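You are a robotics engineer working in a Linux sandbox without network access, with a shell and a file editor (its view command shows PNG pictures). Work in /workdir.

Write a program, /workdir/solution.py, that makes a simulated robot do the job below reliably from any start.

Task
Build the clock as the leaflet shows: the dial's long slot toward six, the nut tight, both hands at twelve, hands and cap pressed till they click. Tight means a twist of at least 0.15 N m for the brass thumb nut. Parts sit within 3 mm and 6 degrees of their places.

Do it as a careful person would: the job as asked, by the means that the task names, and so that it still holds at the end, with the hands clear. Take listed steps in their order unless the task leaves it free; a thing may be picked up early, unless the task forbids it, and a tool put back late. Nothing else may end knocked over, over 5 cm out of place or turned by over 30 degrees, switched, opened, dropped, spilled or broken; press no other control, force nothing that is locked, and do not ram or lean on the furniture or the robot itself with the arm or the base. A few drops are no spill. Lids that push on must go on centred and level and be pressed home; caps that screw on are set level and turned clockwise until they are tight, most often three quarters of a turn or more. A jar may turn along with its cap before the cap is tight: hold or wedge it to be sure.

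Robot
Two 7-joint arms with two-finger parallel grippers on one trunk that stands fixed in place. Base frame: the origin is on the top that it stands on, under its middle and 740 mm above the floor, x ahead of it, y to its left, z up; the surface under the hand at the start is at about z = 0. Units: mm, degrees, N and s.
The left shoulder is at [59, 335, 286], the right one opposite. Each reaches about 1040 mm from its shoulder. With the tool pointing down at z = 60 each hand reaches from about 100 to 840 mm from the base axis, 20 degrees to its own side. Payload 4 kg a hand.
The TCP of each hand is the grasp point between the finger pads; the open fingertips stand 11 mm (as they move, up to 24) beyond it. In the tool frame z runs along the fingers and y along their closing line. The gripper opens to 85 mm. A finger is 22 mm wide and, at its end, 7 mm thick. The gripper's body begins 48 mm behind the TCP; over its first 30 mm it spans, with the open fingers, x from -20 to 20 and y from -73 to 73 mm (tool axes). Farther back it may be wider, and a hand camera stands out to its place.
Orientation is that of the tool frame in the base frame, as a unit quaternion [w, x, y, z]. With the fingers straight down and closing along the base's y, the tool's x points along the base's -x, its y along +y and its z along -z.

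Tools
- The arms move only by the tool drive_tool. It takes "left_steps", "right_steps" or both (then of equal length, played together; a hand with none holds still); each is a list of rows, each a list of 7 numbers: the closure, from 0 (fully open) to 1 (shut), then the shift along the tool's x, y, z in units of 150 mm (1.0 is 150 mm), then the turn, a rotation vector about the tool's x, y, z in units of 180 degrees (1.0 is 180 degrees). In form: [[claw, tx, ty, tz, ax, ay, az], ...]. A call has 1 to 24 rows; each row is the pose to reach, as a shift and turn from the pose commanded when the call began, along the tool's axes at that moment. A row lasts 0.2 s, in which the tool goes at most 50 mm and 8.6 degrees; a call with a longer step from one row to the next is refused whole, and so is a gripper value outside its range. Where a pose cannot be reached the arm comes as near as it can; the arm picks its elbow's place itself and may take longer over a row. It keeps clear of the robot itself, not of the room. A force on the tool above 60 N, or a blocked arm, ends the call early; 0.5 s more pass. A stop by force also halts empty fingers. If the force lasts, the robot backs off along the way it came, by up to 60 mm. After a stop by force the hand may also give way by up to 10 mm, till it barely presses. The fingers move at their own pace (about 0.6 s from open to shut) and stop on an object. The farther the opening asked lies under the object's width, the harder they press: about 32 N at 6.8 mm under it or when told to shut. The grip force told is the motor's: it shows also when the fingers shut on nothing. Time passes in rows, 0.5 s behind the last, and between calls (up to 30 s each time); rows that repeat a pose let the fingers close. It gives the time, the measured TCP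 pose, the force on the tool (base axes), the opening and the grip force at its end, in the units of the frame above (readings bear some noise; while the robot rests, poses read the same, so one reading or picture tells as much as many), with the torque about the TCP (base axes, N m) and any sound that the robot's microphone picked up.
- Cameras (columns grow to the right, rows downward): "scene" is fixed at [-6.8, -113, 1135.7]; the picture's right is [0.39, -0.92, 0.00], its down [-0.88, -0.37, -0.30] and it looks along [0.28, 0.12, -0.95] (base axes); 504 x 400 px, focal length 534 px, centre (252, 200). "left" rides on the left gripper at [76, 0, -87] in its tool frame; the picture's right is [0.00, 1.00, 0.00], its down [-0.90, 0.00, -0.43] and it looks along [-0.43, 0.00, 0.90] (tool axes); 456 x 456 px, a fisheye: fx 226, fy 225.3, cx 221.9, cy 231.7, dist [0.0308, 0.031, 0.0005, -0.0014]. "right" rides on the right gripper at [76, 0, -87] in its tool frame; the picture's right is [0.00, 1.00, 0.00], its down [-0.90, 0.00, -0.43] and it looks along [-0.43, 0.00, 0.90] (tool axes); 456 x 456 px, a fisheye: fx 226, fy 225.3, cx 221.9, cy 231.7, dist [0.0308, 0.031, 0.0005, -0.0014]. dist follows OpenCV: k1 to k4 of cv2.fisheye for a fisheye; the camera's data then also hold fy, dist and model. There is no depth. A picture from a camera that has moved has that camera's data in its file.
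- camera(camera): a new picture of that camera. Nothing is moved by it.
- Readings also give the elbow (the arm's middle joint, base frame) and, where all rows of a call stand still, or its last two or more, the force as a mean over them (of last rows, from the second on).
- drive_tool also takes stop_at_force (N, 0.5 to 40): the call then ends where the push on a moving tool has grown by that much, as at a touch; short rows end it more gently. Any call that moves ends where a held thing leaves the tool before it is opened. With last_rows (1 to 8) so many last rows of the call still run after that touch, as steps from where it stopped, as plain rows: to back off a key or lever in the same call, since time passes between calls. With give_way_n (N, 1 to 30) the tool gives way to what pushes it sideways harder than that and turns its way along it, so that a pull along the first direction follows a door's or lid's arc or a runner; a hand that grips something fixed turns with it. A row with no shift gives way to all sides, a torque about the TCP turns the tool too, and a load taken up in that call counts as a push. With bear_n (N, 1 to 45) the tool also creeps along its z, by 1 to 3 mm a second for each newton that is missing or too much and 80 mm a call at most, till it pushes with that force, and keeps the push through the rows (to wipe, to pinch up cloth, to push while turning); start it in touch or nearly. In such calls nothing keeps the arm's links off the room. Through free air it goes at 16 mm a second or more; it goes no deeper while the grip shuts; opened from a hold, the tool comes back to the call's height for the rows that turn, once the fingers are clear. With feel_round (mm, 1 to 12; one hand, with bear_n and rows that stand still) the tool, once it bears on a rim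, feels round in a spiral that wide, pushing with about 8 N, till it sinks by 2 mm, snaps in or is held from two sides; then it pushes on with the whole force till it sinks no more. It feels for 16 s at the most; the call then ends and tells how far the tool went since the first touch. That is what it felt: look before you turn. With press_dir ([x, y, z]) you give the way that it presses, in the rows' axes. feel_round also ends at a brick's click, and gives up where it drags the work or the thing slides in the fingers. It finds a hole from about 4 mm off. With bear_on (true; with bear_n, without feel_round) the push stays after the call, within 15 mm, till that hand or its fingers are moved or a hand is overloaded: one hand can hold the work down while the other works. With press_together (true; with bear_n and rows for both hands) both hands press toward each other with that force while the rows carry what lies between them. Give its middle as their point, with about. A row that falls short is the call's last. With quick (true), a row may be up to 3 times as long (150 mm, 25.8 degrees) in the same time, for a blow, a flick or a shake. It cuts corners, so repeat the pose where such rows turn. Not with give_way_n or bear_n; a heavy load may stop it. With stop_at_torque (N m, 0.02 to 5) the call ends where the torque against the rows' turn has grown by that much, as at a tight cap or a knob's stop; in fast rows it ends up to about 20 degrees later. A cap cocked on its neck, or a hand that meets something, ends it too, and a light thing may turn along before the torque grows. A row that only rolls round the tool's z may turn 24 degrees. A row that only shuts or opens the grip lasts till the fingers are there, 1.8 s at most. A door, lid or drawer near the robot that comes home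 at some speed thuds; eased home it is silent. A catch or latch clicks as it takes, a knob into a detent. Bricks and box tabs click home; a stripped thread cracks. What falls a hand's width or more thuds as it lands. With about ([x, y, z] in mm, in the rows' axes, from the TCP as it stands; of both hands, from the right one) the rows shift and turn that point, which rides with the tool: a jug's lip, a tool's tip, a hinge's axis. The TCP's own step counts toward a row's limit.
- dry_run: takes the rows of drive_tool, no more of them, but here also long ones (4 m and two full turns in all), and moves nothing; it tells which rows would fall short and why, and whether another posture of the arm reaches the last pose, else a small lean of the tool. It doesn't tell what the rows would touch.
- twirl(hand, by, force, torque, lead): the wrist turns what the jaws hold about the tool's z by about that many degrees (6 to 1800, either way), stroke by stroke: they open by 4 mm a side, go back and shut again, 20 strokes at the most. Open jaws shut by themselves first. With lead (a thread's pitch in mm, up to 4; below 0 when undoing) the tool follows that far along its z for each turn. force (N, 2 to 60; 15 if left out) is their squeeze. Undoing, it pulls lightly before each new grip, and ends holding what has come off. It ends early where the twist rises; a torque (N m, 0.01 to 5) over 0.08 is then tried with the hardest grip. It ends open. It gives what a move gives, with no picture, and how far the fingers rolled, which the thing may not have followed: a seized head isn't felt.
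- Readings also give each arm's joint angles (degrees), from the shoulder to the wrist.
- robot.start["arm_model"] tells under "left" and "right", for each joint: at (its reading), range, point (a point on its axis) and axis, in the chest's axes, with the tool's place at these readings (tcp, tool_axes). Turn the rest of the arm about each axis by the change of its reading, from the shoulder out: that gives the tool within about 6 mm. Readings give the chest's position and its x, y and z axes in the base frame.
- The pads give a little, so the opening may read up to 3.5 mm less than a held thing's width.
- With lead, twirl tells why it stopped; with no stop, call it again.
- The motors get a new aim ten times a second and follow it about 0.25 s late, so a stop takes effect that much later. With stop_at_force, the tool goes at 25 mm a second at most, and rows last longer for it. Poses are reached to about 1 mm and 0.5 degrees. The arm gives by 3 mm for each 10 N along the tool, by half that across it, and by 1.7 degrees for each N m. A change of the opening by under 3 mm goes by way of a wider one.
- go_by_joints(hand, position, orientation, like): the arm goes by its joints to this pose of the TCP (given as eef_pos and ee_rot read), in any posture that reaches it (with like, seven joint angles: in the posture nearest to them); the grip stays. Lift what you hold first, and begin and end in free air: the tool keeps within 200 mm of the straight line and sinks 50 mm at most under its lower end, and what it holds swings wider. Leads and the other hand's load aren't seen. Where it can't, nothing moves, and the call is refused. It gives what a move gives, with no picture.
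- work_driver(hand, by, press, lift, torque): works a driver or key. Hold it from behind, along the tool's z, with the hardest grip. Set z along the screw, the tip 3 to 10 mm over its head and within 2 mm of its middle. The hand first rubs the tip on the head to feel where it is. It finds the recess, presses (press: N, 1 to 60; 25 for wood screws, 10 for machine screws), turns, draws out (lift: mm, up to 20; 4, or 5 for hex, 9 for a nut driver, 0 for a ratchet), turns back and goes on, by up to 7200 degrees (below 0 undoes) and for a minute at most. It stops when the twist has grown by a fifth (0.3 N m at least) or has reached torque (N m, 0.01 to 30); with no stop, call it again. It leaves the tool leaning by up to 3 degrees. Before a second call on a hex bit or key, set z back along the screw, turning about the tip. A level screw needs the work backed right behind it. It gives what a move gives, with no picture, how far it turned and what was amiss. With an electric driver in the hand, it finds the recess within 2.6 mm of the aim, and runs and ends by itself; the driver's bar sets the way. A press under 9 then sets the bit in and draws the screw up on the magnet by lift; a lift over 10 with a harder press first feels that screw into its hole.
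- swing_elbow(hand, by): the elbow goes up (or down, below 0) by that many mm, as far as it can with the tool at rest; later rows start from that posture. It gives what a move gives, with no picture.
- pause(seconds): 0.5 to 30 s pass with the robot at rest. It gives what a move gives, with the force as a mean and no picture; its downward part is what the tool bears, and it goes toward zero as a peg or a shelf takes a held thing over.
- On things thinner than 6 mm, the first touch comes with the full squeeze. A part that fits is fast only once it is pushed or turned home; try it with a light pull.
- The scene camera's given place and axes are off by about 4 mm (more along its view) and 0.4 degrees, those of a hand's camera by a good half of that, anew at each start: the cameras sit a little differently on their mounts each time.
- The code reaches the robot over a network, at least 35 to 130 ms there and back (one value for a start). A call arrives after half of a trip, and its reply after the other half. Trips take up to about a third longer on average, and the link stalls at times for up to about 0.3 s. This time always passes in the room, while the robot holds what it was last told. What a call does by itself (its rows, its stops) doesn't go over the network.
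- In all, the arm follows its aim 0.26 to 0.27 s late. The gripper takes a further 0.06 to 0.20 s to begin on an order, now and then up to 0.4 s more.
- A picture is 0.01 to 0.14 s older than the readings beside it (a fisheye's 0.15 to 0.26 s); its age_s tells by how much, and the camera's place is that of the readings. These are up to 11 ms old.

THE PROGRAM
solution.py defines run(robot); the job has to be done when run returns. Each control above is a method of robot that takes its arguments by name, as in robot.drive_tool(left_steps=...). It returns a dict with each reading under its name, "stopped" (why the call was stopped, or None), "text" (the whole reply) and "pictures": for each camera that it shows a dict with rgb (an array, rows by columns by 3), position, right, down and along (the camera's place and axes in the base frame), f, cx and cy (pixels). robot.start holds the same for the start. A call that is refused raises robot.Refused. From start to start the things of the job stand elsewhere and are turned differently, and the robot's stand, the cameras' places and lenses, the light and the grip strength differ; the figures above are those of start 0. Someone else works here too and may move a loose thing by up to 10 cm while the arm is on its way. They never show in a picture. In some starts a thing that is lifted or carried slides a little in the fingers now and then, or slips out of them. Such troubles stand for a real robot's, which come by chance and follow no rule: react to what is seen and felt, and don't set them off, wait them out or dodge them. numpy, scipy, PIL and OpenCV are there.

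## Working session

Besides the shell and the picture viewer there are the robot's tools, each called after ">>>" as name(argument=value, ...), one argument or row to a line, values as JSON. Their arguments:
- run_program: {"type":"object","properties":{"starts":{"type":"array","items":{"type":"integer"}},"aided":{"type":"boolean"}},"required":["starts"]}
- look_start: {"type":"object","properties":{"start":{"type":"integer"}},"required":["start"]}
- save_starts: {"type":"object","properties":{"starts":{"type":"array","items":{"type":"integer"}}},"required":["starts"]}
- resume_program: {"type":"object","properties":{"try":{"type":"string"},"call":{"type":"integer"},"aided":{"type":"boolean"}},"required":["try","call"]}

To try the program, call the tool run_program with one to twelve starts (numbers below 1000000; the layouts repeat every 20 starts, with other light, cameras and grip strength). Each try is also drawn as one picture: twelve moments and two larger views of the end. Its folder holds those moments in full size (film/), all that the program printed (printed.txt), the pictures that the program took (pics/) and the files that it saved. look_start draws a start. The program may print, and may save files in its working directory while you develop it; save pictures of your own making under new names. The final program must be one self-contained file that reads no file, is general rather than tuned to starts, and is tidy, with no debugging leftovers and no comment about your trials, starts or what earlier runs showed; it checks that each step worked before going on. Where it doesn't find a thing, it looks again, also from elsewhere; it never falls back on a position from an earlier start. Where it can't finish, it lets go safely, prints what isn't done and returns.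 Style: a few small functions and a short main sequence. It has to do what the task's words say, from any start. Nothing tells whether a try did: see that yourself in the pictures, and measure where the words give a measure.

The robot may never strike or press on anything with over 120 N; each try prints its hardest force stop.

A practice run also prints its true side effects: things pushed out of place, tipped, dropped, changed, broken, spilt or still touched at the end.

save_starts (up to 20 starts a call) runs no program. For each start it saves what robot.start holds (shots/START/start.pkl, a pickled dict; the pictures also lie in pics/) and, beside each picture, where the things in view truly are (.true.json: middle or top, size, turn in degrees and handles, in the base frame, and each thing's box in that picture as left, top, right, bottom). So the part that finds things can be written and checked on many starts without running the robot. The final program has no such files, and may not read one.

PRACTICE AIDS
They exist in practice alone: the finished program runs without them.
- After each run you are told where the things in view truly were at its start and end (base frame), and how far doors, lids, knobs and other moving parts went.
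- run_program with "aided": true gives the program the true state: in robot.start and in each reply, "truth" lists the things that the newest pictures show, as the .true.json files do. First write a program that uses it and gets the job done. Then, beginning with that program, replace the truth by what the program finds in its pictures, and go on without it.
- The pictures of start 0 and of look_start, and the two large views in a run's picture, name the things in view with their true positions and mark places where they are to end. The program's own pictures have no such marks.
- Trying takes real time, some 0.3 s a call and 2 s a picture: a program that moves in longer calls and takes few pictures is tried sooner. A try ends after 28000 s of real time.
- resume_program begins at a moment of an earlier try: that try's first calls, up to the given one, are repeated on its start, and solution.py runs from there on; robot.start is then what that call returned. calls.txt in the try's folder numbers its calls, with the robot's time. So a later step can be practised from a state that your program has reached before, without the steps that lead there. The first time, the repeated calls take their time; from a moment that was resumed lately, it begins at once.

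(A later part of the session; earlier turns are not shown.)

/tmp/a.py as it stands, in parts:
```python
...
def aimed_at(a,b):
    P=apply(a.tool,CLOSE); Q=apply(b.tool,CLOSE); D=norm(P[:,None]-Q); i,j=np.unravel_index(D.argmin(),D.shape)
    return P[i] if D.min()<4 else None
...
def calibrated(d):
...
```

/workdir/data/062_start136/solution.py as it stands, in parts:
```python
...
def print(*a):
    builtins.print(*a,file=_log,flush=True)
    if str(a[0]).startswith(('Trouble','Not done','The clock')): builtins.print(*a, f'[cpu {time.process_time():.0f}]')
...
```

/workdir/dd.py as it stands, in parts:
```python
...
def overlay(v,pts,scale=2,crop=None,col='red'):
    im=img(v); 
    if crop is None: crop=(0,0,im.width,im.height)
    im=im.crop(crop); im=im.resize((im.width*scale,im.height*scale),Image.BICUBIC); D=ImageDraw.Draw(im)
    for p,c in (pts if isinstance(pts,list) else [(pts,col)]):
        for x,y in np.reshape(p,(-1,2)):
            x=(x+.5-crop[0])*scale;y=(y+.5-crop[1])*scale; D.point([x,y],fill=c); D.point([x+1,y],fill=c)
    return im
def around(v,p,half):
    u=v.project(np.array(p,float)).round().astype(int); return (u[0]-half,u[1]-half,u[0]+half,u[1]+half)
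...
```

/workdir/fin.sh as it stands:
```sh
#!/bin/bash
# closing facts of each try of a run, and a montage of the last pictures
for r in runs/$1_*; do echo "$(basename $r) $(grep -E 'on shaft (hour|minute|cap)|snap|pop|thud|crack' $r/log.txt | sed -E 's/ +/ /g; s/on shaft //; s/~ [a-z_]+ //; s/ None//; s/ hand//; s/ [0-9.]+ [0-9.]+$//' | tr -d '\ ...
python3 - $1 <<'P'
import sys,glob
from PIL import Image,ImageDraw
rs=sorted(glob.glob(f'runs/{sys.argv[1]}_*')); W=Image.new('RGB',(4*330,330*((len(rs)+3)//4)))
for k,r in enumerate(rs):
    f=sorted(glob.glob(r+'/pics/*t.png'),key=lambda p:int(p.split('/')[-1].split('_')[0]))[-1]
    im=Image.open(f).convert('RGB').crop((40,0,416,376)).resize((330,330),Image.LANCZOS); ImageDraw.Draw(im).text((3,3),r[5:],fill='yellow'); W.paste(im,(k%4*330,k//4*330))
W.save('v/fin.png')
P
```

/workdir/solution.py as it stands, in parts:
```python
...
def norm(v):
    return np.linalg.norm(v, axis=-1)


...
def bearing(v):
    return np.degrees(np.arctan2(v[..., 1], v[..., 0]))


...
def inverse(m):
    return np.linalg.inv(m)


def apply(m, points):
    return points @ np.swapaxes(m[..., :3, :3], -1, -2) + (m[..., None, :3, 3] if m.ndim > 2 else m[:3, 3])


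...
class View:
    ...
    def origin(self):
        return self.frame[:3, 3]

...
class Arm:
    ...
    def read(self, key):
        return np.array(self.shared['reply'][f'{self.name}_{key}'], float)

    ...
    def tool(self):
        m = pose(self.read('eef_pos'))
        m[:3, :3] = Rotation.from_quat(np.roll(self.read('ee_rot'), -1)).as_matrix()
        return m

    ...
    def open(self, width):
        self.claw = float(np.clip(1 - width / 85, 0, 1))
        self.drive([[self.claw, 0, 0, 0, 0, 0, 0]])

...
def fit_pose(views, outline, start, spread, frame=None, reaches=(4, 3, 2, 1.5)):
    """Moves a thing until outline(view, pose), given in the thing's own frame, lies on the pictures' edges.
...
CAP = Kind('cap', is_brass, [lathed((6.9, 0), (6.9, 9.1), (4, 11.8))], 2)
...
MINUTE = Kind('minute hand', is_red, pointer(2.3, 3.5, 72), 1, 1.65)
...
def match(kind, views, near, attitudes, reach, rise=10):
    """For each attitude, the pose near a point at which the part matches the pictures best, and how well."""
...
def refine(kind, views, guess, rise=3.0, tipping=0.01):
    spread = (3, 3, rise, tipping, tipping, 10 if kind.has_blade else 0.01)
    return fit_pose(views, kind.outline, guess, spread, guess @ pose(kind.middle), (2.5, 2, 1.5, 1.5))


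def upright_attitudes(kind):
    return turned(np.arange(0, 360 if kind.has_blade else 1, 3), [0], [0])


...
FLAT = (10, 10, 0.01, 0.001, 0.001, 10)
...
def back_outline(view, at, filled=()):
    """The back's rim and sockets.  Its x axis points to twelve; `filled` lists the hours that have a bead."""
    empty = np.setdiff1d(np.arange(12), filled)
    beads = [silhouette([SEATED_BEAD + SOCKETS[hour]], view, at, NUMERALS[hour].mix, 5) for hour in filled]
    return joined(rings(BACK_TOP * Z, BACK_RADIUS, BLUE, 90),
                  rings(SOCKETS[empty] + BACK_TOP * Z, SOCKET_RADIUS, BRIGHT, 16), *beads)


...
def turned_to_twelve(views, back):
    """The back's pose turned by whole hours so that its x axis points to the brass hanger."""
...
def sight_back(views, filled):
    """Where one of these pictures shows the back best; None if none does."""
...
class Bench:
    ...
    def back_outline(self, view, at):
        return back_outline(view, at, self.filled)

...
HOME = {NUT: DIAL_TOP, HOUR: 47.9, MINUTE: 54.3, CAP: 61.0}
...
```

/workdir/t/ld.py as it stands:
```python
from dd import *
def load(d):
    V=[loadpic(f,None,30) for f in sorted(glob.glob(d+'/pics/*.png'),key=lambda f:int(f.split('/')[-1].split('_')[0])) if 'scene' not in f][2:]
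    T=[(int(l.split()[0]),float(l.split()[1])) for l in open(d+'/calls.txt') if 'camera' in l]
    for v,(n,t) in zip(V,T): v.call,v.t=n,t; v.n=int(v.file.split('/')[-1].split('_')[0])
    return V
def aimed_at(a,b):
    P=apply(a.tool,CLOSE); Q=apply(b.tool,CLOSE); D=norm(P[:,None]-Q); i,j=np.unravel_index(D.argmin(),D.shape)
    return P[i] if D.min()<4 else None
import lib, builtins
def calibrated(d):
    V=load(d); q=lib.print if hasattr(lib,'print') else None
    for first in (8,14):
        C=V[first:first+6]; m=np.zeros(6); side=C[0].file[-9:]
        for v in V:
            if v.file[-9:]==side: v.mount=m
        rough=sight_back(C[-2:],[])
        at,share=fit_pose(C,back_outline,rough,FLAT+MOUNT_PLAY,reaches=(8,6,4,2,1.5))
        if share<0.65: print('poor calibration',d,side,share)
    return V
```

>>> run_program(
  starts=[200,201,202,203,204,205,206,207,208,209],
)

```text
start 200: the program ran to its end; ended at 1429 s after 678 calls; force stops 0; side effects: none; picture: runs/076_start200/film.png
truly, at the start (base frame, mm): oak clock back middle [266.0, -74.0, 33.0], turned -98.0 degrees; orange glass bead middle [374.0, 393.0, 10.0], turned -69.0 degrees; green glass bead middle [416.0, 334.0, 10.0], turned 152.0 degrees; green glass bead middle [120.0, 146.0, 10.0], turned 112.0 degrees; blue glass bead middle [445.0, 139.0, 19.0], turned -90.0 degrees; green glass bead middle [209.0, 229.0, 10.0], turned 162.0 degrees; green glass bead middle [486.0, 57.0, 10.0], turned 160.0 degrees; blue glass bead middle [387.0, 271.0, 19.0], turned -90.0 degrees; green glass bead middle [208.0, 138.0, 10.0], turned 48.0 degrees; green glass bead middle [307.0, 329.0, 10.0], turned -13.0 degrees; blue glass bead middle [193.0, 288.0, 10.0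], turned 42.0 degrees; green glass bead middle [247.0, 332.0, 10.0], turned 88.0 degrees; green glass bead middle [288.0, 391.0, 10.0], turned 4.0 degrees; sand dollar dial middle [413.0, -395.0, 38.0], turned -90.0 degrees; brass thumb nut middle [429.0, -253.0, 17.0], turned 113.0 degrees; short hour hand middle [363.0, -539.0, 3.0], turned 39.0 degrees
truly, at the end (base frame, mm): oak clock back middle [266.0, -75.0, 33.0], turned -98.0 degrees; orange glass bead middle [353.0, -88.0, 25.0], turned 132.0 degrees; green glass bead middle [175.0, -12.0, 25.0], turned 23.0 degrees; green glass bead middle [217.0, 20.0, 25.0], turned -60.0 degrees; blue glass bead middle [239.0, -172.0, 25.0], turned -41.0 degrees; green glass bead middle [332.0, -136.0, 25.0], turned -42.0 degrees; green glass bead middle [346.0, -37.0, 25.0], turned 180.0 degrees; blue glass bead middle [269.0, 25.0, 25.0], turned 82.0 degrees; green glass bead middle [316.0, 5.0, 25.0], turned -81.0 degrees; green glass bead middle [160.0, -109.0, 25.0], turned 99.0 degrees; blue glass bead middle [155.0, -58.0, 25.0], turned 64.0 degrees; green glass bead middle [290.0, -166.0, 25.0], turned 109.0 degrees; green glass bead middle [192.0, -151.0, 25.0], turned -140.0 degrees; sand dollar dial middle [253.0, -74.0, 36.0], turned -98.0 degrees; brass thumb nut middle [254.0, -73.0, 42.0], turned 179.0 degrees; short hour hand middle [274.0, -77.0, 51.0], turned -99.0 degrees
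The clock is built.

start 201: the program ran to its end; ended at 1375 s after 676 calls; force stops 0; side effects: none; picture: runs/076_start201/film.png
truly, at the start (base frame, mm): oak clock back middle [364.0, -130.0, 33.0], turned -90.0 degrees; orange glass bead middle [281.0, 268.0, 10.0], turned -90.0 degrees; green glass bead middle [387.0, 330.0, 10.0], turned -101.0 degrees; green glass bead middle [502.0, 49.0, 10.0], turned 97.0 degrees; blue glass bead middle [290.0, 22.0, 10.0], turned 100.0 degrees; green glass bead middle [445.0, 299.0, 10.0], turned -24.0 degrees; green glass bead middle [487.0, 228.0, 10.0], turned -174.0 degrees; blue glass bead middle [493.0, 127.0, 10.0], turned 166.0 degrees; green glass bead middle [190.0, 117.0, 10.0], turned -33.0 degrees; green glass bead middle [398.0, 23.0, 10.0], turned 55.0 degrees; blue glass bead middle [332.0, 310.0, 10.0], turned -69.0 degrees; green glass bead middle [228.0, 144.0, 10.0], turned -100.0 degrees; green glass bead middle [260.0, 349.0, 10.0], turned 73.0 degrees; sand dollar dial middle [395.0, -438.0, 38.0], turned -92.0 degrees; brass thumb nut middle [367.0, -314.0, 17.0], turned -153.0 degrees; short hour hand middle [229.0, -595.0, 3.0], turned -55.0 degrees
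truly, at the end (base frame, mm): oak clock back middle [362.0, -130.0, 33.0], turned -91.0 degrees; orange glass bead middle [450.0, -132.0, 25.0], turned -147.0 degrees; green glass bead middle [263.0, -177.0, 25.0], turned -118.0 degrees; green glass bead middle [402.0, -44.0, 25.0], turned 143.0 degrees; blue glass bead middle [250.0, -127.0, 25.0], turned -112.0 degrees; green glass bead middle [298.0, -215.0, 25.0], turned -11.0 degrees; green glass bead middle [437.0, -82.0, 25.0], turned -144.0 degrees; blue glass bead middle [351.0, -30.0, 25.0], turned -106.0 degrees; green glass bead middle [436.0, -182.0, 25.0], turned 83.0 degrees; green glass bead middle [264.0, -78.0, 25.0], turned 142.0 degrees; blue glass bead middle [348.0, -230.0, 25.0], turned -10.0 degrees; green glass bead middle [399.0, -217.0, 25.0], turned -163.0 degrees; green glass bead middle [303.0, -42.0, 25.0], turned 87.0 degrees; sand dollar dial middle [350.0, -130.0, 36.0], turned -91.0 degrees; brass thumb nut middle [350.0, -130.0, 42.0], turned -116.0 degrees; short hour hand middle [371.0, -130.0, 51.0], turned -91.0 degrees
The clock is built.

start 202: the program ran to its end; ended at 1465 s after 687 calls; force stops 0; side effects: none; picture: runs/076_start202/film.png
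truly, at the start (base frame, mm): oak clock back middle [281.0, -96.0, 33.0], turned 95.0 degrees; orange glass bead middle [117.0, 194.0, 10.0], turned 146.0 degrees; green glass bead middle [313.0, 79.0, 10.0], turned 105.0 degrees; green glass bead middle [240.0, 331.0, 10.0], turned 58.0 degrees; blue glass bead middle [187.0, 78.0, 9.0], turned 173.0 degrees; green glass bead middle [406.0, 87.0, 10.0], turned -146.0 degrees; green glass bead middle [167.0, 146.0, 10.0], turned -88.0 degrees; blue glass bead middle [395.0, 371.0, 10.0], turned 89.0 degrees; green glass bead middle [368.0, 333.0, 10.0], turned -171.0 degrees; green glass bead middle [198.0, 329.0, 10.0], turned -37.0 degrees; blue glass bead middle [324.0, 350.0, 10.0], turned 169.0 degrees; green glass bead middle [165.0, 283.0, 10.0], turned 154.0 degrees; green glass bead middle [365.0, 68.0, 10.0], turned -3.0 degrees; sand dollar dial middle [363.0, -395.0, 38.0], turned -90.0 degrees; brass thumb nut middle [301.0, -296.0, 17.0], turned -28.0 degrees; short hour hand middle [239.0, -445.0, 15.0], turned 93.0 degrees
truly, at the end (base frame, mm): oak clock back middle [282.0, -95.0, 33.0], turned 95.0 degrees; orange glass bead middle [195.0, -103.0, 25.0], turned -165.0 degrees; green glass bead middle [212.0, -152.0, 25.0], turned 50.0 degrees; green glass bead middle [252.0, -184.0, 25.0], turned 150.0 degrees; blue glass bead middle [303.0, -193.0, 25.0], turned 121.0 degrees; green glass bead middle [204.0, -52.0, 25.0], turned -111.0 degrees; green glass bead middle [376.0, -37.0, 25.0], turned 127.0 degrees; blue glass bead middle [393.0, -86.0, 25.0], turned -86.0 degrees; green glass bead middle [351.0, -176.0, 25.0], turned -167.0 degrees; green glass bead middle [385.0, -137.0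, 25.0], turned -152.0 degrees; blue glass bead middle [285.0, 6.0, 25.0], turned -110.0 degrees; green glass bead middle [337.0, -4.0, 25.0], turned 54.0 degrees; green glass bead middle [237.0, -12.0, 25.0], turned -133.0 degrees; sand dollar dial middle [294.0, -94.0, 36.0], turned 94.0 degrees; brass thumb nut middle [294.0, -94.0, 42.0], turned -93.0 degrees; short hour hand middle [273.0, -96.0, 51.0], turned 95.0 degrees
The clock is built.

start 203: the program ran to its end; ended at 2442 s after 1088 calls; force stops 0; side effects: none; picture: runs/076_start203/film.png
truly, at the start (base frame, mm): oak clock back middle [364.0, -130.0, 33.0], turned -90.0 degrees; orange glass bead middle [285.0, 20.0, 10.0], turned 171.0 degrees; green glass bead middle [211.0, 302.0, 10.0], turned 0.0 degrees; green glass bead middle [402.0, 289.0, 10.0], turned -163.0 degrees; blue glass bead middle [298.0, 297.0, 10.0], turned -129.0 degrees; green glass bead middle [493.0, 83.0, 10.0], turned 169.0 degrees; green glass bead middle [482.0, 46.0, 10.0], turned -18.0 degrees; blue glass bead middle [387.0, 155.0, 19.0], turned 113.0 degrees; green glass bead middle [139.0, 97.0, 10.0], turned -29.0 degrees; green glass bead middle [347.0, 309.0, 10.0], turned 102.0 degrees; blue glass bead middle [430.0, 39.0, 10.0], turned 26.0 degrees; green glass bead middle [175.0, -102.0, 10.0], turned 9.0 degrees; green glass bead middle [178.0, -36.0, 10.0], turned -46.0 degrees; sand dollar dial middle [415.0, -437.0, 38.0], turned -89.0 degrees; brass thumb nut middle [354.0, -319.0, 17.0], turned 67.0 degrees; short hour hand middle [140.0, -456.0, 3.0], turned -47.0 degrees
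truly, at the end (base frame, mm): oak clock back middle [364.0, -131.0, 33.0], turned -90.0 degrees; orange glass bead middle [450.0, -132.0, 25.0], turned 81.0 degrees; green glass bead middle [301.0, -217.0, 25.0], turned 120.0 degrees; green glass bead middle [401.0, -45.0, 25.0], turned 77.0 degrees; blue glass bead middle [251.0, -132.0, 25.0], turned -159.0 degrees; green glass bead middle [301.0, -44.0, 25.0], turned 108.0 degrees; green glass bead middle [438.0, -81.0, 25.0], turned 28.0 degrees; blue glass bead middle [352.0, -231.0, 25.0], turned -140.0 degrees; green glass bead middle [265.0, -81.0, 25.0], turned 171.0 degrees; green glass bead middle [264.0, -181.0, 25.0], turned -19.0 degrees; blue glass bead middle [350.0, -32.0, 25.0], turned -139.0 degrees; green glass bead middle [401.0, -217.0, 25.0], turned 53.0 degrees; green glass bead middle [437.0, -181.0, 25.0], turned -151.0 degrees; sand dollar dial middle [351.0, -132.0, 36.0], turned -90.0 degrees; brass thumb nut middle [351.0, -131.0, 42.0], turned 119.0 degrees; short hour hand middle [372.0, -131.0, 51.0], turned -90.0 degrees
Trouble: the minute hand slipped in the fingers.
Trouble: the minute hand does not come to lie well for a grasp.
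Trouble: the minute hand slipped in the fingers.
Trouble: the right hand cannot get there.
The clock is built.

start 204: the program ran to its end; ended at 1617 s after 804 calls; force stops 0; side effects: none; picture: runs/076_start204/film.png
truly, at the start (base frame, mm): oak clock back middle [314.0, -80.0, 33.0], turned -90.0 degrees; orange glass bead middle [138.0, 174.0, 10.0], turned 95.0 degrees; green glass bead middle [182.0, 75.0, 10.0], turned 146.0 degrees; green glass bead middle [95.0, -120.0, 10.0], turned 4.0 degrees; blue glass bead middle [169.0, 180.0, 9.0], turned 97.0 degrees; green glass bead middle [358.0, 74.0, 10.0], turned -65.0 degrees; green glass bead middle [138.0, 301.0, 10.0], turned 138.0 degrees; blue glass bead middle [359.0, 382.0, 10.0], turned -68.0 degrees; green glass bead middle [240.0, 331.0, 10.0], turned -124.0 degrees; green glass bead middle [299.0, 330.0, 10.0], turned -84.0 degrees; blue glass bead middle [144.0, 246.0, 10.0], turned 47.0 degrees; green glass bead middle [427.0, 73.0, 10.0], turned 118.0 degrees; green glass bead middle [115.0, 91.0, 10.0], turned 14.0 degrees; sand dollar dial middle [370.0, -376.0, 38.0], turned -90.0 degrees; brass thumb nut middle [323.0, -263.0, 17.0], turned -112.0 degrees; short hour hand middle [194.0, -511.0, 3.0], turned 99.0 degrees
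truly, at the end (base frame, mm): oak clock back middle [313.0, -81.0, 33.0], turned -90.0 degrees; orange glass bead middle [399.0, -82.0, 25.0], turned -100.0 degrees; green glass bead middle [349.0, -167.0, 25.0], turned 54.0 degrees; green glass bead middle [214.0, -130.0, 25.0], turned 63.0 degrees; blue glass bead middle [300.0, 19.0, 25.0], turned -104.0 degrees; green glass bead middle [249.0, -167.0, 25.0], turned -83.0 degrees; green glass bead middle [386.0, -31.0, 25.0], turned 31.0 degrees; blue glass bead middle [201.0, -80.0, 25.0], turned 52.0 degrees; green glass bead middle [250.0, 6.0, 25.0], turned 86.0 degrees; green glass bead middle [350.0, 5.0, 25.0], turned -131.0 degrees; blue glass bead middle [299.0, -180.0, 25.0], turned -179.0 degrees; green glass bead middle [214.0, -30.0, 25.0], turned 74.0 degrees; green glass bead middle [386.0, -131.0, 25.0], turned -17.0 degrees; sand dollar dial middle [300.0, -80.0, 36.0], turned -89.0 degrees; brass thumb nut middle [300.0, -81.0, 42.0], turned -84.0 degrees; short hour hand middle [321.0, -81.0, 51.0], turned -91.0 degrees
Trouble: the fingers met something beside the blue bead.
Trouble: the green bead does not go into its socket.
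The clock is built.

start 205: the program ran to its end; ended at 1603 s after 730 calls; force stops 0; side effects: none; picture: runs/076_start205/film.png
truly, at the start (base frame, mm): oak clock back middle [314.0, -46.0, 33.0], turned -90.0 degrees; orange glass bead middle [141.0, 258.0, 10.0], turned 162.0 degrees; green glass bead middle [265.0, 383.0, 10.0], turned 86.0 degrees; green glass bead middle [152.0, 307.0, 10.0], turned -87.0 degrees; blue glass bead middle [468.0, 160.0, 9.0], turned -109.0 degrees; green glass bead middle [154.0, 373.0, 10.0], turned -138.0 degrees; green glass bead middle [362.0, 442.0, 10.0], turned 63.0 degrees; blue glass bead middle [417.0, 398.0, 10.0], turned 68.0 degrees; green glass bead middle [369.0, 388.0, 10.0], turned -175.0 degrees; green glass bead middle [141.0, 136.0, 10.0], turned -57.0 degrees; blue glass bead middle [275.0, 120.0, 10.0], turned 93.0 degrees; green glass bead middle [146.0, 73.0, 10.0], turned -81.0 degrees; green glass bead middle [159.0, 199.0, 10.0], turned -90.0 degrees; sand dollar dial middle [363.0, -345.0, 38.0], turned -90.0 degrees; brass thumb nut middle [292.0, -259.0, 17.0], turned 22.0 degrees; short hour hand middle [250.0, -396.0, 15.0], turned -164.0 degrees
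truly, at the end (base frame, mm): oak clock back middle [315.0, -46.0, 33.0], turned -90.0 degrees; orange glass bead middle [402.0, -47.0, 25.0], turned -48.0 degrees; green glass bead middle [389.0, 4.0, 25.0], turned 115.0 degrees; green glass bead middle [216.0, 4.0, 25.0], turned -116.0 degrees; blue glass bead middle [302.0, 55.0, 25.0], turned 63.0 degrees; green glass bead middle [216.0, -96.0, 25.0], turned 133.0 degrees; green glass bead middle [353.0, 40.0, 25.0], turned 153.0 degrees; blue glass bead middle [203.0, -45.0, 25.0], turned -127.0 degrees; green glass bead middle [252.0, 42.0, 25.0], turned 20.0 degrees; green glass bead middle [388.0, -96.0, 25.0], turned -13.0 degrees; blue glass bead middle [302.0, -146.0, 25.0], turned 78.0 degrees; green glass bead middle [351.0, -132.0, 25.0], turned -112.0 degrees; green glass bead middle [252.0, -132.0, 25.0], turned 0.0 degrees; sand dollar dial middle [303.0, -46.0, 36.0], turned -92.0 degrees; brass thumb nut middle [302.0, -46.0, 42.0], turned -3.0 degrees; short hour hand middle [323.0, -46.0, 51.0], turned -90.0 degrees
The clock is built.

start 206: the program ran to its end; ended at 1583 s after 790 calls; force stops 0; side effects: none; picture: runs/076_start206/film.png
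truly, at the start (base frame, mm): oak clock back middle [264.0, -130.0, 33.0], turned -90.0 degrees; orange glass bead middle [97.0, 171.0, 10.0], turned 165.0 degrees; green glass bead middle [347.0, 292.0, 10.0], turned 4.0 degrees; green glass bead middle [88.0, 222.0, 10.0], turned -158.0 degrees; blue glass bead middle [310.0, 25.0, 10.0], turned 37.0 degrees; green glass bead middle [76.0, 52.0, 10.0], turned -1.0 degrees; green glass bead middle [82.0, 102.0, 10.0], turned 142.0 degrees; blue glass bead middle [125.0, 126.0, 10.0], turned -165.0 degrees; green glass bead middle [170.0, 298.0, 10.0], turned 177.0 degrees; green glass bead middle [172.0, 222.0, 19.0], turned 104.0 degrees; blue glass bead middle [93.0, -144.0, 10.0], turned 79.0 degrees; green glass bead middle [-27.0, 224.0, 10.0], turned -145.0 degrees; green glass bead middle [396.0, 152.0, 10.0], turned -177.0 degrees; sand dollar dial middle [313.0, -445.0, 38.0], turned -90.0 degrees; brass thumb nut middle [369.0, -288.0, 11.0], turned 69.0 degrees; short hour hand middle [134.0, -567.0, 3.0], turned -139.0 degrees
truly, at the end (base frame, mm): oak clock back middle [265.0, -160.0, 33.0], turned -91.0 degrees; orange glass bead middle [352.0, -162.0, 25.0], turned 45.0 degrees; green glass bead middle [167.0, -109.0, 25.0], turned 137.0 degrees; green glass bead middle [302.0, -247.0, 25.0], turned -9.0 degrees; blue glass bead middle [153.0, -158.0, 25.0], turned 97.0 degrees; green glass bead middle [340.0, -112.0, 25.0], turned -17.0 degrees; green glass bead middle [304.0, -75.0, 25.0], turned -129.0 degrees; blue glass bead middle [254.0, -60.0, 25.0], turned 120.0 degrees; green glass bead middle [165.0, -208.0, 25.0], turned -154.0 degrees; green glass bead middle [338.0, -211.0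, 25.0], turned -125.0 degrees; blue glass bead middle [251.0, -260.0, 25.0], turned 19.0 degrees; green glass bead middle [201.0, -246.0, 25.0], turned -56.0 degrees; green glass bead middle [204.0, -72.0, 25.0], turned -58.0 degrees; sand dollar dial middle [253.0, -160.0, 36.0], turned -90.0 degrees; brass thumb nut middle [253.0, -160.0, 42.0], turned 21.0 degrees; short hour hand middle [274.0, -160.0, 51.0], turned -92.0 degrees
The clock is built.

start 207: the program ran to its end; ended at 1395 s after 700 calls; force stops 0; side effects: none; picture: runs/076_start207/film.png
truly, at the start (base frame, mm): oak clock back middle [364.0, -180.0, 33.0], turned -90.0 degrees; orange glass bead middle [399.0, 226.0, 10.0], turned -86.0 degrees; green glass bead middle [494.0, 242.0, 10.0], turned -143.0 degrees; green glass bead middle [453.0, 278.0, 10.0], turned 84.0 degrees; blue glass bead middle [202.0, -20.0, 10.0], turned -146.0 degrees; green glass bead middle [183.0, -169.0, 10.0], turned -50.0 degrees; green glass bead middle [309.0, -32.0, 10.0], turned -99.0 degrees; blue glass bead middle [254.0, 214.0, 10.0], turned -176.0 degrees; green glass bead middle [245.0, -21.0, 10.0], turned -105.0 degrees; green glass bead middle [188.0, 58.0, 10.0], turned 102.0 degrees; blue glass bead middle [362.0, 289.0, 10.0], turned 75.0 degrees; green glass bead middle [286.0, 252.0, 10.0], turned -129.0 degrees; green glass bead middle [183.0, -85.0, 10.0], turned 84.0 degrees; sand dollar dial middle [413.0, -495.0, 38.0], turned -90.0 degrees; brass thumb nut middle [472.0, -376.0, 17.0], turned -45.0 degrees; short hour hand middle [308.0, -595.0, 15.0], turned 180.0 degrees
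truly, at the end (base frame, mm): oak clock back middle [363.0, -181.0, 33.0], turned -93.0 degrees; orange glass bead middle [451.0, -186.0, 25.0], turned -163.0 degrees; green glass bead middle [261.0, -224.0, 25.0], turned 60.0 degrees; green glass bead middle [268.0, -125.0, 25.0], turned 4.0 degrees; blue glass bead middle [345.0, -279.0, 25.0], turned 12.0 degrees; green glass bead middle [396.0, -269.0, 25.0], turned -69.0 degrees; green glass bead middle [440.0, -136.0, 25.0], turned -148.0 degrees; blue glass bead middle [356.0, -81.0, 25.0], turned 162.0 degrees; green glass bead middle [405.0, -96.0, 25.0], turned -153.0 degrees; green glass bead middle [295.0, -263.0, 25.0], turned -157.0 degrees; blue glass bead middle [252.0, -174.0, 25.0], turned -93.0 degrees; green glass bead middle [306.0, -91.0, 25.0], turned -118.0 degrees; green glass bead middle [434.0, -235.0, 25.0], turned -85.0 degrees; sand dollar dial middle [351.0, -180.0, 36.0], turned -93.0 degrees; brass thumb nut middle [351.0, -180.0, 42.0], turned -52.0 degrees; short hour hand middle [372.0, -181.0, 51.0], turned -94.0 degrees
Trouble: the nut slipped in the fingers.
The clock is built.

start 208: the program ran to its end; ended at 1782 s after 825 calls; force stops 0; side effects: none; picture: runs/076_start208/film.png
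truly, at the start (base frame, mm): oak clock back middle [261.0, -144.0, 33.0], turned -93.0 degrees; orange glass bead middle [239.0, 284.0, 9.0], turned 172.0 degrees; green glass bead middle [289.0, 283.0, 10.0], turned -111.0 degrees; green glass bead middle [270.0, 20.0, 9.0], turned -166.0 degrees; blue glass bead middle [406.0, 249.0, 9.0], turned 72.0 degrees; green glass bead middle [129.0, 226.0, 10.0], turned -9.0 degrees; green glass bead middle [-17.0, 175.0, 10.0], turned -58.0 degrees; blue glass bead middle [202.0, 21.0, 9.0], turned 170.0 degrees; green glass bead middle [275.0, 331.0, 10.0], turned 162.0 degrees; green glass bead middle [79.0, 72.0, 10.0], turned 172.0 degrees; blue glass bead middle [178.0, 337.0, 10.0], turned 9.0 degrees; green glass bead middle [155.0, 289.0, 10.0], turned 178.0 degrees; green glass bead middle [106.0, 17.0, 10.0], turned 3.0 degrees; sand dollar dial middle [313.0, -445.0, 38.0], turned -90.0 degrees; brass thumb nut middle [307.0, -353.0, 17.0], turned -4.0 degrees; short hour hand middle [196.0, -580.0, 3.0], turned -61.0 degrees
truly, at the end (base frame, mm): oak clock back middle [260.0, -144.0, 33.0], turned -93.0 degrees; orange glass bead middle [348.0, -148.0, 25.0], turned 45.0 degrees; green glass bead middle [165.0, -88.0, 25.0], turned 125.0 degrees; green glass bead middle [303.0, -60.0, 25.0], turned 133.0 degrees; blue glass bead middle [253.0, -43.0, 25.0], turned 33.0 degrees; green glass bead middle [336.0, -98.0, 25.0], turned -163.0 degrees; green glass bead middle [158.0, -189.0, 25.0], turned 0.0 degrees; blue glass bead middle [148.0, -138.0, 25.0], turned 30.0 degrees; green glass bead middle [203.0, -54.0, 25.0], turned 84.0 degrees; green glass bead middle [331.0, -198.0, 25.0], turned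 -100.0 degrees; blue glass bead middle [242.0, -242.0, 25.0], turned 109.0 degrees; green glass bead middle [194.0, -226.0, 25.0], turned -36.0 degrees; green glass bead middle [293.0, -233.0, 25.0], turned -45.0 degrees; sand dollar dial middle [248.0, -142.0, 36.0], turned -94.0 degrees; brass thumb nut middle [248.0, -143.0, 42.0], turned -83.0 degrees; short hour hand middle [269.0, -144.0, 51.0], turned -94.0 degrees
The clock is built.

start 209: the program ran to its end; ended at 1307 s after 640 calls; force stops 0; side effects: none; picture: runs/076_start209/film.png
truly, at the start (base frame, mm): oak clock back middle [364.0, -130.0, 33.0], turned -90.0 degrees; orange glass bead middle [197.0, 205.0, 10.0], turned -125.0 degrees; green glass bead middle [442.0, 46.0, 10.0], turned 55.0 degrees; green glass bead middle [176.0, -165.0, 10.0], turned -58.0 degrees; blue glass bead middle [254.0, 22.0, 10.0], turned -102.0 degrees; green glass bead middle [255.0, 278.0, 10.0], turned -17.0 degrees; green glass bead middle [167.0, 60.0, 10.0], turned -149.0 degrees; blue glass bead middle [351.0, 298.0, 10.0], turned 30.0 degrees; green glass bead middle [205.0, 90.0, 10.0], turned -179.0 degrees; green glass bead middle [482.0, 318.0, 10.0], turned 87.0 degrees; blue glass bead middle [298.0, 345.0, 10.0], turned -173.0 degrees; green glass bead middle [386.0, 34.0, 10.0], turned 80.0 degrees; green glass bead middle [412.0, 294.0, 10.0], turned 113.0 degrees; sand dollar dial middle [410.0, -460.0, 38.0], turned -93.0 degrees; brass thumb nut middle [383.0, -369.0, 17.0], turned 38.0 degrees; short hour hand middle [279.0, -488.0, 15.0], turned 171.0 degrees
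truly, at the end (base frame, mm): oak clock back middle [363.0, -132.0, 33.0], turned -90.0 degrees; orange glass bead middle [450.0, -132.0, 25.0], turned 11.0 degrees; green glass bead middle [437.0, -82.0, 25.0], turned -5.0 degrees; green glass bead middle [436.0, -182.0, 25.0], turned -119.0 degrees; blue glass bead middle [350.0, -231.0, 25.0], turned -176.0 degrees; green glass bead middle [264.0, -182.0, 25.0], turned 73.0 degrees; green glass bead middle [264.0, -82.0, 25.0], turned 16.0 degrees; blue glass bead middle [251.0, -131.0, 25.0], turned -121.0 degrees; green glass bead middle [400.0, -219.0, 25.0], turned 120.0 degrees; green glass bead middle [300.0, -217.0, 25.0], turned -34.0 degrees; blue glass bead middle [351.0, -31.0, 25.0], turned -175.0 degrees; green glass bead middle [401.0, -46.0, 25.0], turned 48.0 degrees; green glass bead middle [302.0, -45.0, 25.0], turned -127.0 degrees; sand dollar dial middle [351.0, -132.0, 36.0], turned -92.0 degrees; brass thumb nut middle [351.0, -132.0, 42.0], turned 84.0 degrees; short hour hand middle [372.0, -132.0, 51.0], turned -91.0 degrees
The clock is built.
```

```bash
cd /workdir && md5sum solution.py final_0905.py runs/076_start203/solution.py; bash fin.sh 076 2>/dev/null >/dev/null; cp t/ld.py /tmp/a.py && cat >> /tmp/a.py <<'E'
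lib.print=lambda *a:None
W=Image.new('RGB',(5*260,2*260))
for n,s in enumerate(range(200,210)):
    V=calibrated(f'runs/076_start{s}'); last=V[-2:]
    rough=sight_back(last,list(range(12)))
    if rough is None: print(s,'no back'); continue
    back,_=fit_pose(last,lambda *a:back_outline(*a,range(12)),rough,FLAT,reaches=(6,4,2,1.5)); back,_=turned_to_twelve(last,back)
    out=[]
    for kind in (MINUTE,CAP):
        poses,scores=match(kind,last,apply(back,HOME[kind]*Z+kind.centre),back@upright_attitudes(kind),6,4)
        at,share=refine(kind,last,poses[scores.argmax()]); at=inverse(back)@at
        out.append(f'{kind.name}: off {norm(at[:2,3]):.1f} z {at[2,3]:.1f} yaw {bearing(at[:3,0]):.1f} fit {share:.2f}')
    print(s,*out,sep=' | ')
    v=min(last,key=lambda v:v.origin[2]/norm((v.origin-back[:3,3])[:2]))
    im=overlay(v,[],1,around(v,back[:3,3]+58*Z,36)).resize((260,260),Image.BICUBIC); ImageDraw.Draw(im).text((3,3),str(s),fill='blue'); W.paste(im,(n%5*260,n//5*260))
    if s==203:
        print(' '.join(f'{k}@{a.t:.0f}({p[0]:.0f},{p[1]:.0f})' for k,(a,b) in enumerate(zip(V,V[1:])) for p in [aimed_at(a,b)] if p is not None and a.t>1150))
    if s==206:
        seen=None
        for k,v in enumerate(V[:30]):
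            b=sight_back([v],[])
            if b is not None and (seen is None or norm(b[:2,3]-seen)>12): print(f'  back pic{k}@{v.t:.0f}s {b[:2,3].round()} tcp z {v.tool[2,3]:.0f}'); seen=b[:2,3]
W.save('v/top.png')
E
timeout 400 python3 -c "exec(open('/tmp/a.py').read())"
```

```text
b2bd3c94b6f8cfc2667360b17fd6bbf8  solution.py
b2bd3c94b6f8cfc2667360b17fd6bbf8  final_0905.py
b2bd3c94b6f8cfc2667360b17fd6bbf8  runs/076_start203/solution.py
200 | minute hand: off 1.6 z 55.5 yaw 0.4 fit 0.76 | cap: off 0.5 z 61.3 yaw 0.0 fit 0.87
201 | minute hand: off 0.1 z 53.4 yaw -0.0 fit 0.78 | cap: off 0.1 z 59.8 yaw -0.0 fit 0.82
202 | minute hand: off 0.3 z 54.5 yaw -0.1 fit 0.73 | cap: off 1.4 z 57.9 yaw -0.0 fit 0.67
203 | minute hand: off 0.5 z 56.2 yaw -0.1 fit 0.70 | cap: off 0.2 z 61.0 yaw 0.0 fit 0.84
101@1152(193,-20) 103@1168(210,-21) 106@1218(352,-133) 108@1230(272,-361) 110@1243(304,-356) 120@1310(352,-132) 122@1324(275,-376) 124@1340(344,-403) 126@1388(263,-369) 128@1402(293,-387) 130@1451(255,-370) 132@1467(283,-385) 134@1514(267,-358) 136@1532(287,-376) 138@1560(255,-382) 140@1576(279,-381) 142@1624(238,-369) 144@1638(243,-372) 154@1723(352,-132) 156@1733(184,-358) 158@1751(210,-365) 160@1801(170,-358) 162@1818(204,-359) 164@1868(162,-351) 166@1883(197,-361) 168@1931(156,-358) 170@1952(172,-368) 172@2000(141,-376) 174@2020(161,-403) 176@2066(142,-375) 178@2086(158,-405) 188@2147(355,-131) 190@2163(123,-405) 192@2175(143,-437) 202@2274(352,-133) 204@2284(211,15) 206@2300(232,1) 209@2344(352,-132) 210@2346(351,-131) 211@2366(351,-129) 213@2377(291,-449) 216@2432(353,-131)
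204 | minute hand: off 0.5 z 53.1 yaw -0.6 fit 0.74 | cap: off 0.3 z 59.6 yaw -0.0 fit 0.86
205 | minute hand: off 0.1 z 54.7 yaw 0.2 fit 0.80 | cap: off 0.5 z 61.3 yaw -0.0 fit 0.79
poor calibration runs/076_start206 right.png 0.4657821229050279
206 | minute hand: off 1.1 z 54.2 yaw -0.2 fit 0.59 | cap: off 0.1 z 64.1 yaw 0.0 fit 0.80
  back pic2@14s [ 251. -130.] tcp z 221
  back pic11@45s [ 254. -160.] tcp z 117
207 | minute hand: off 1.5 z 53.7 yaw -1.1 fit 0.74 | cap: off 0.3 z 61.8 yaw 0.0 fit 0.75
208 | minute hand: off 1.0 z 52.0 yaw -0.2 fit 0.79 | cap: off 0.8 z 58.8 yaw 0.0 fit 0.78
209 | minute hand: off 1.0 z 51.9 yaw -0.0 fit 0.76 | cap: off 1.5 z 59.5 yaw 0.0 fit 0.70
```

View /workdir/v/fin.png

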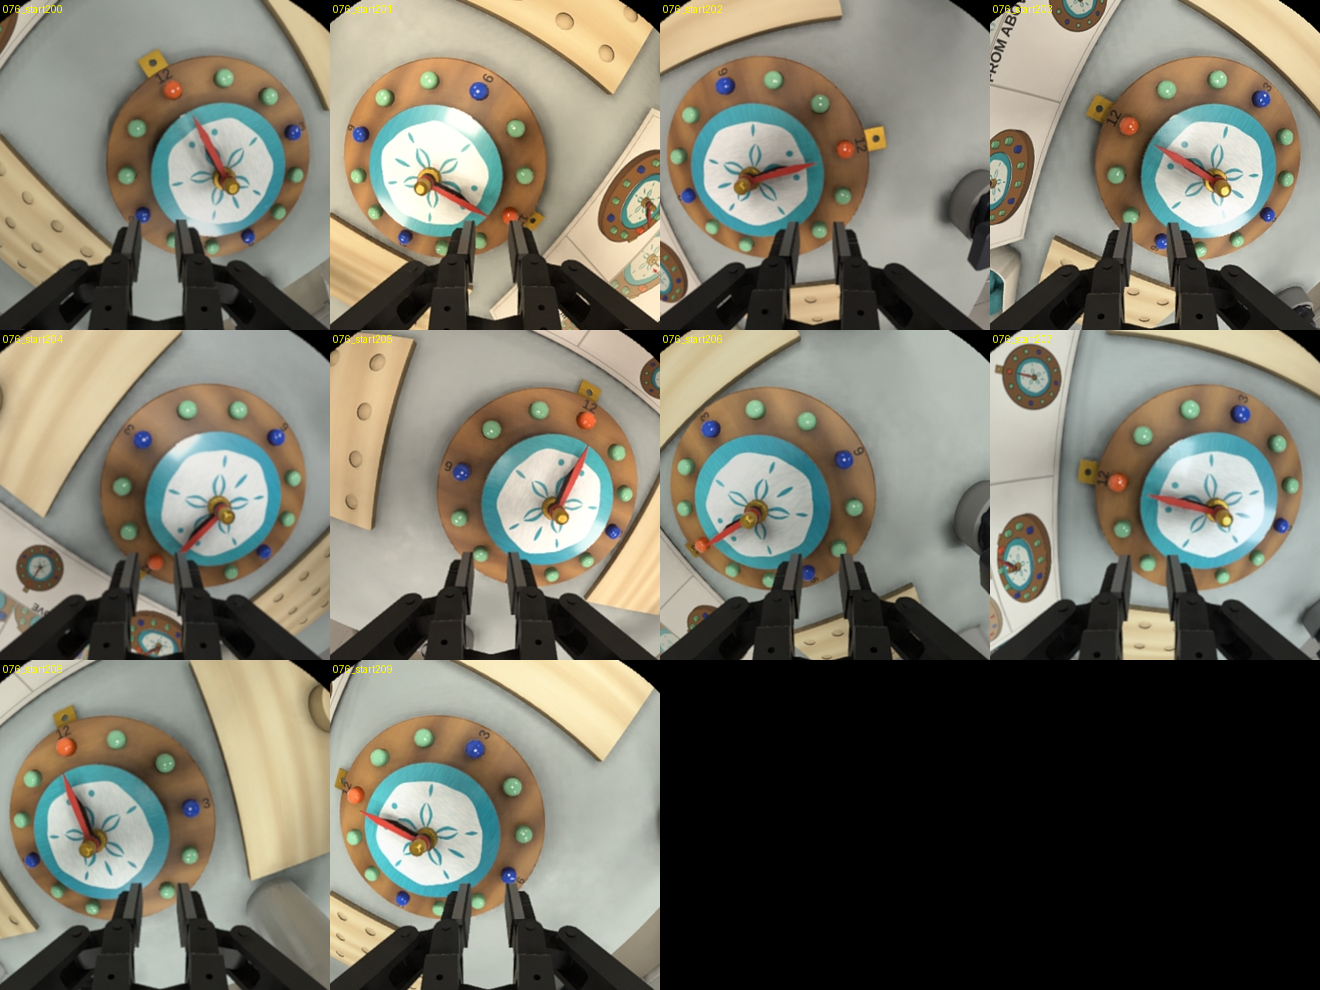

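View /workdir/v/top.png

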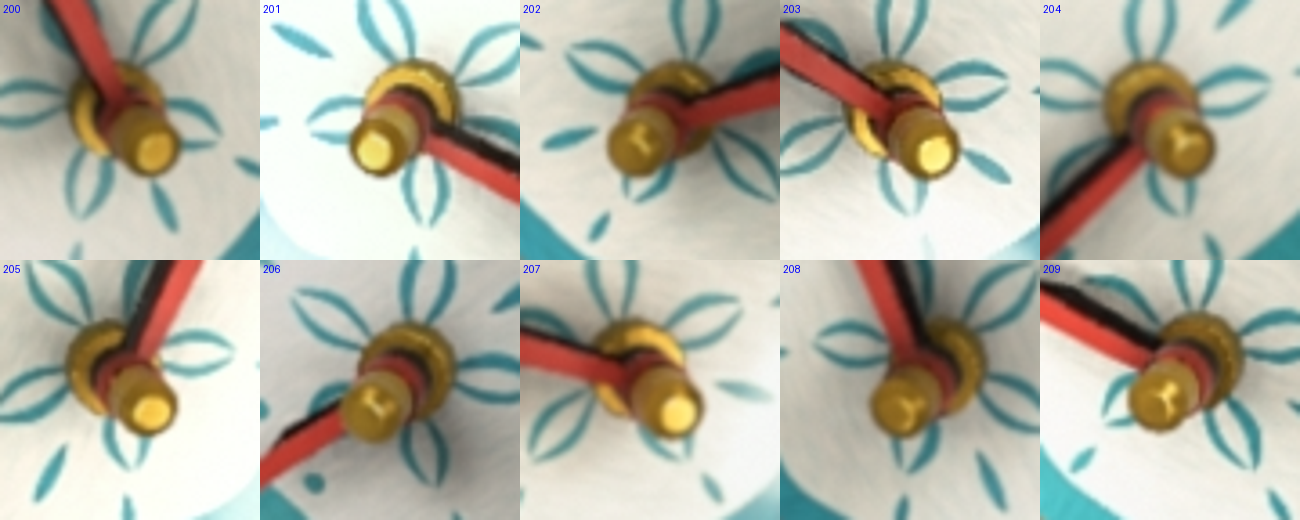

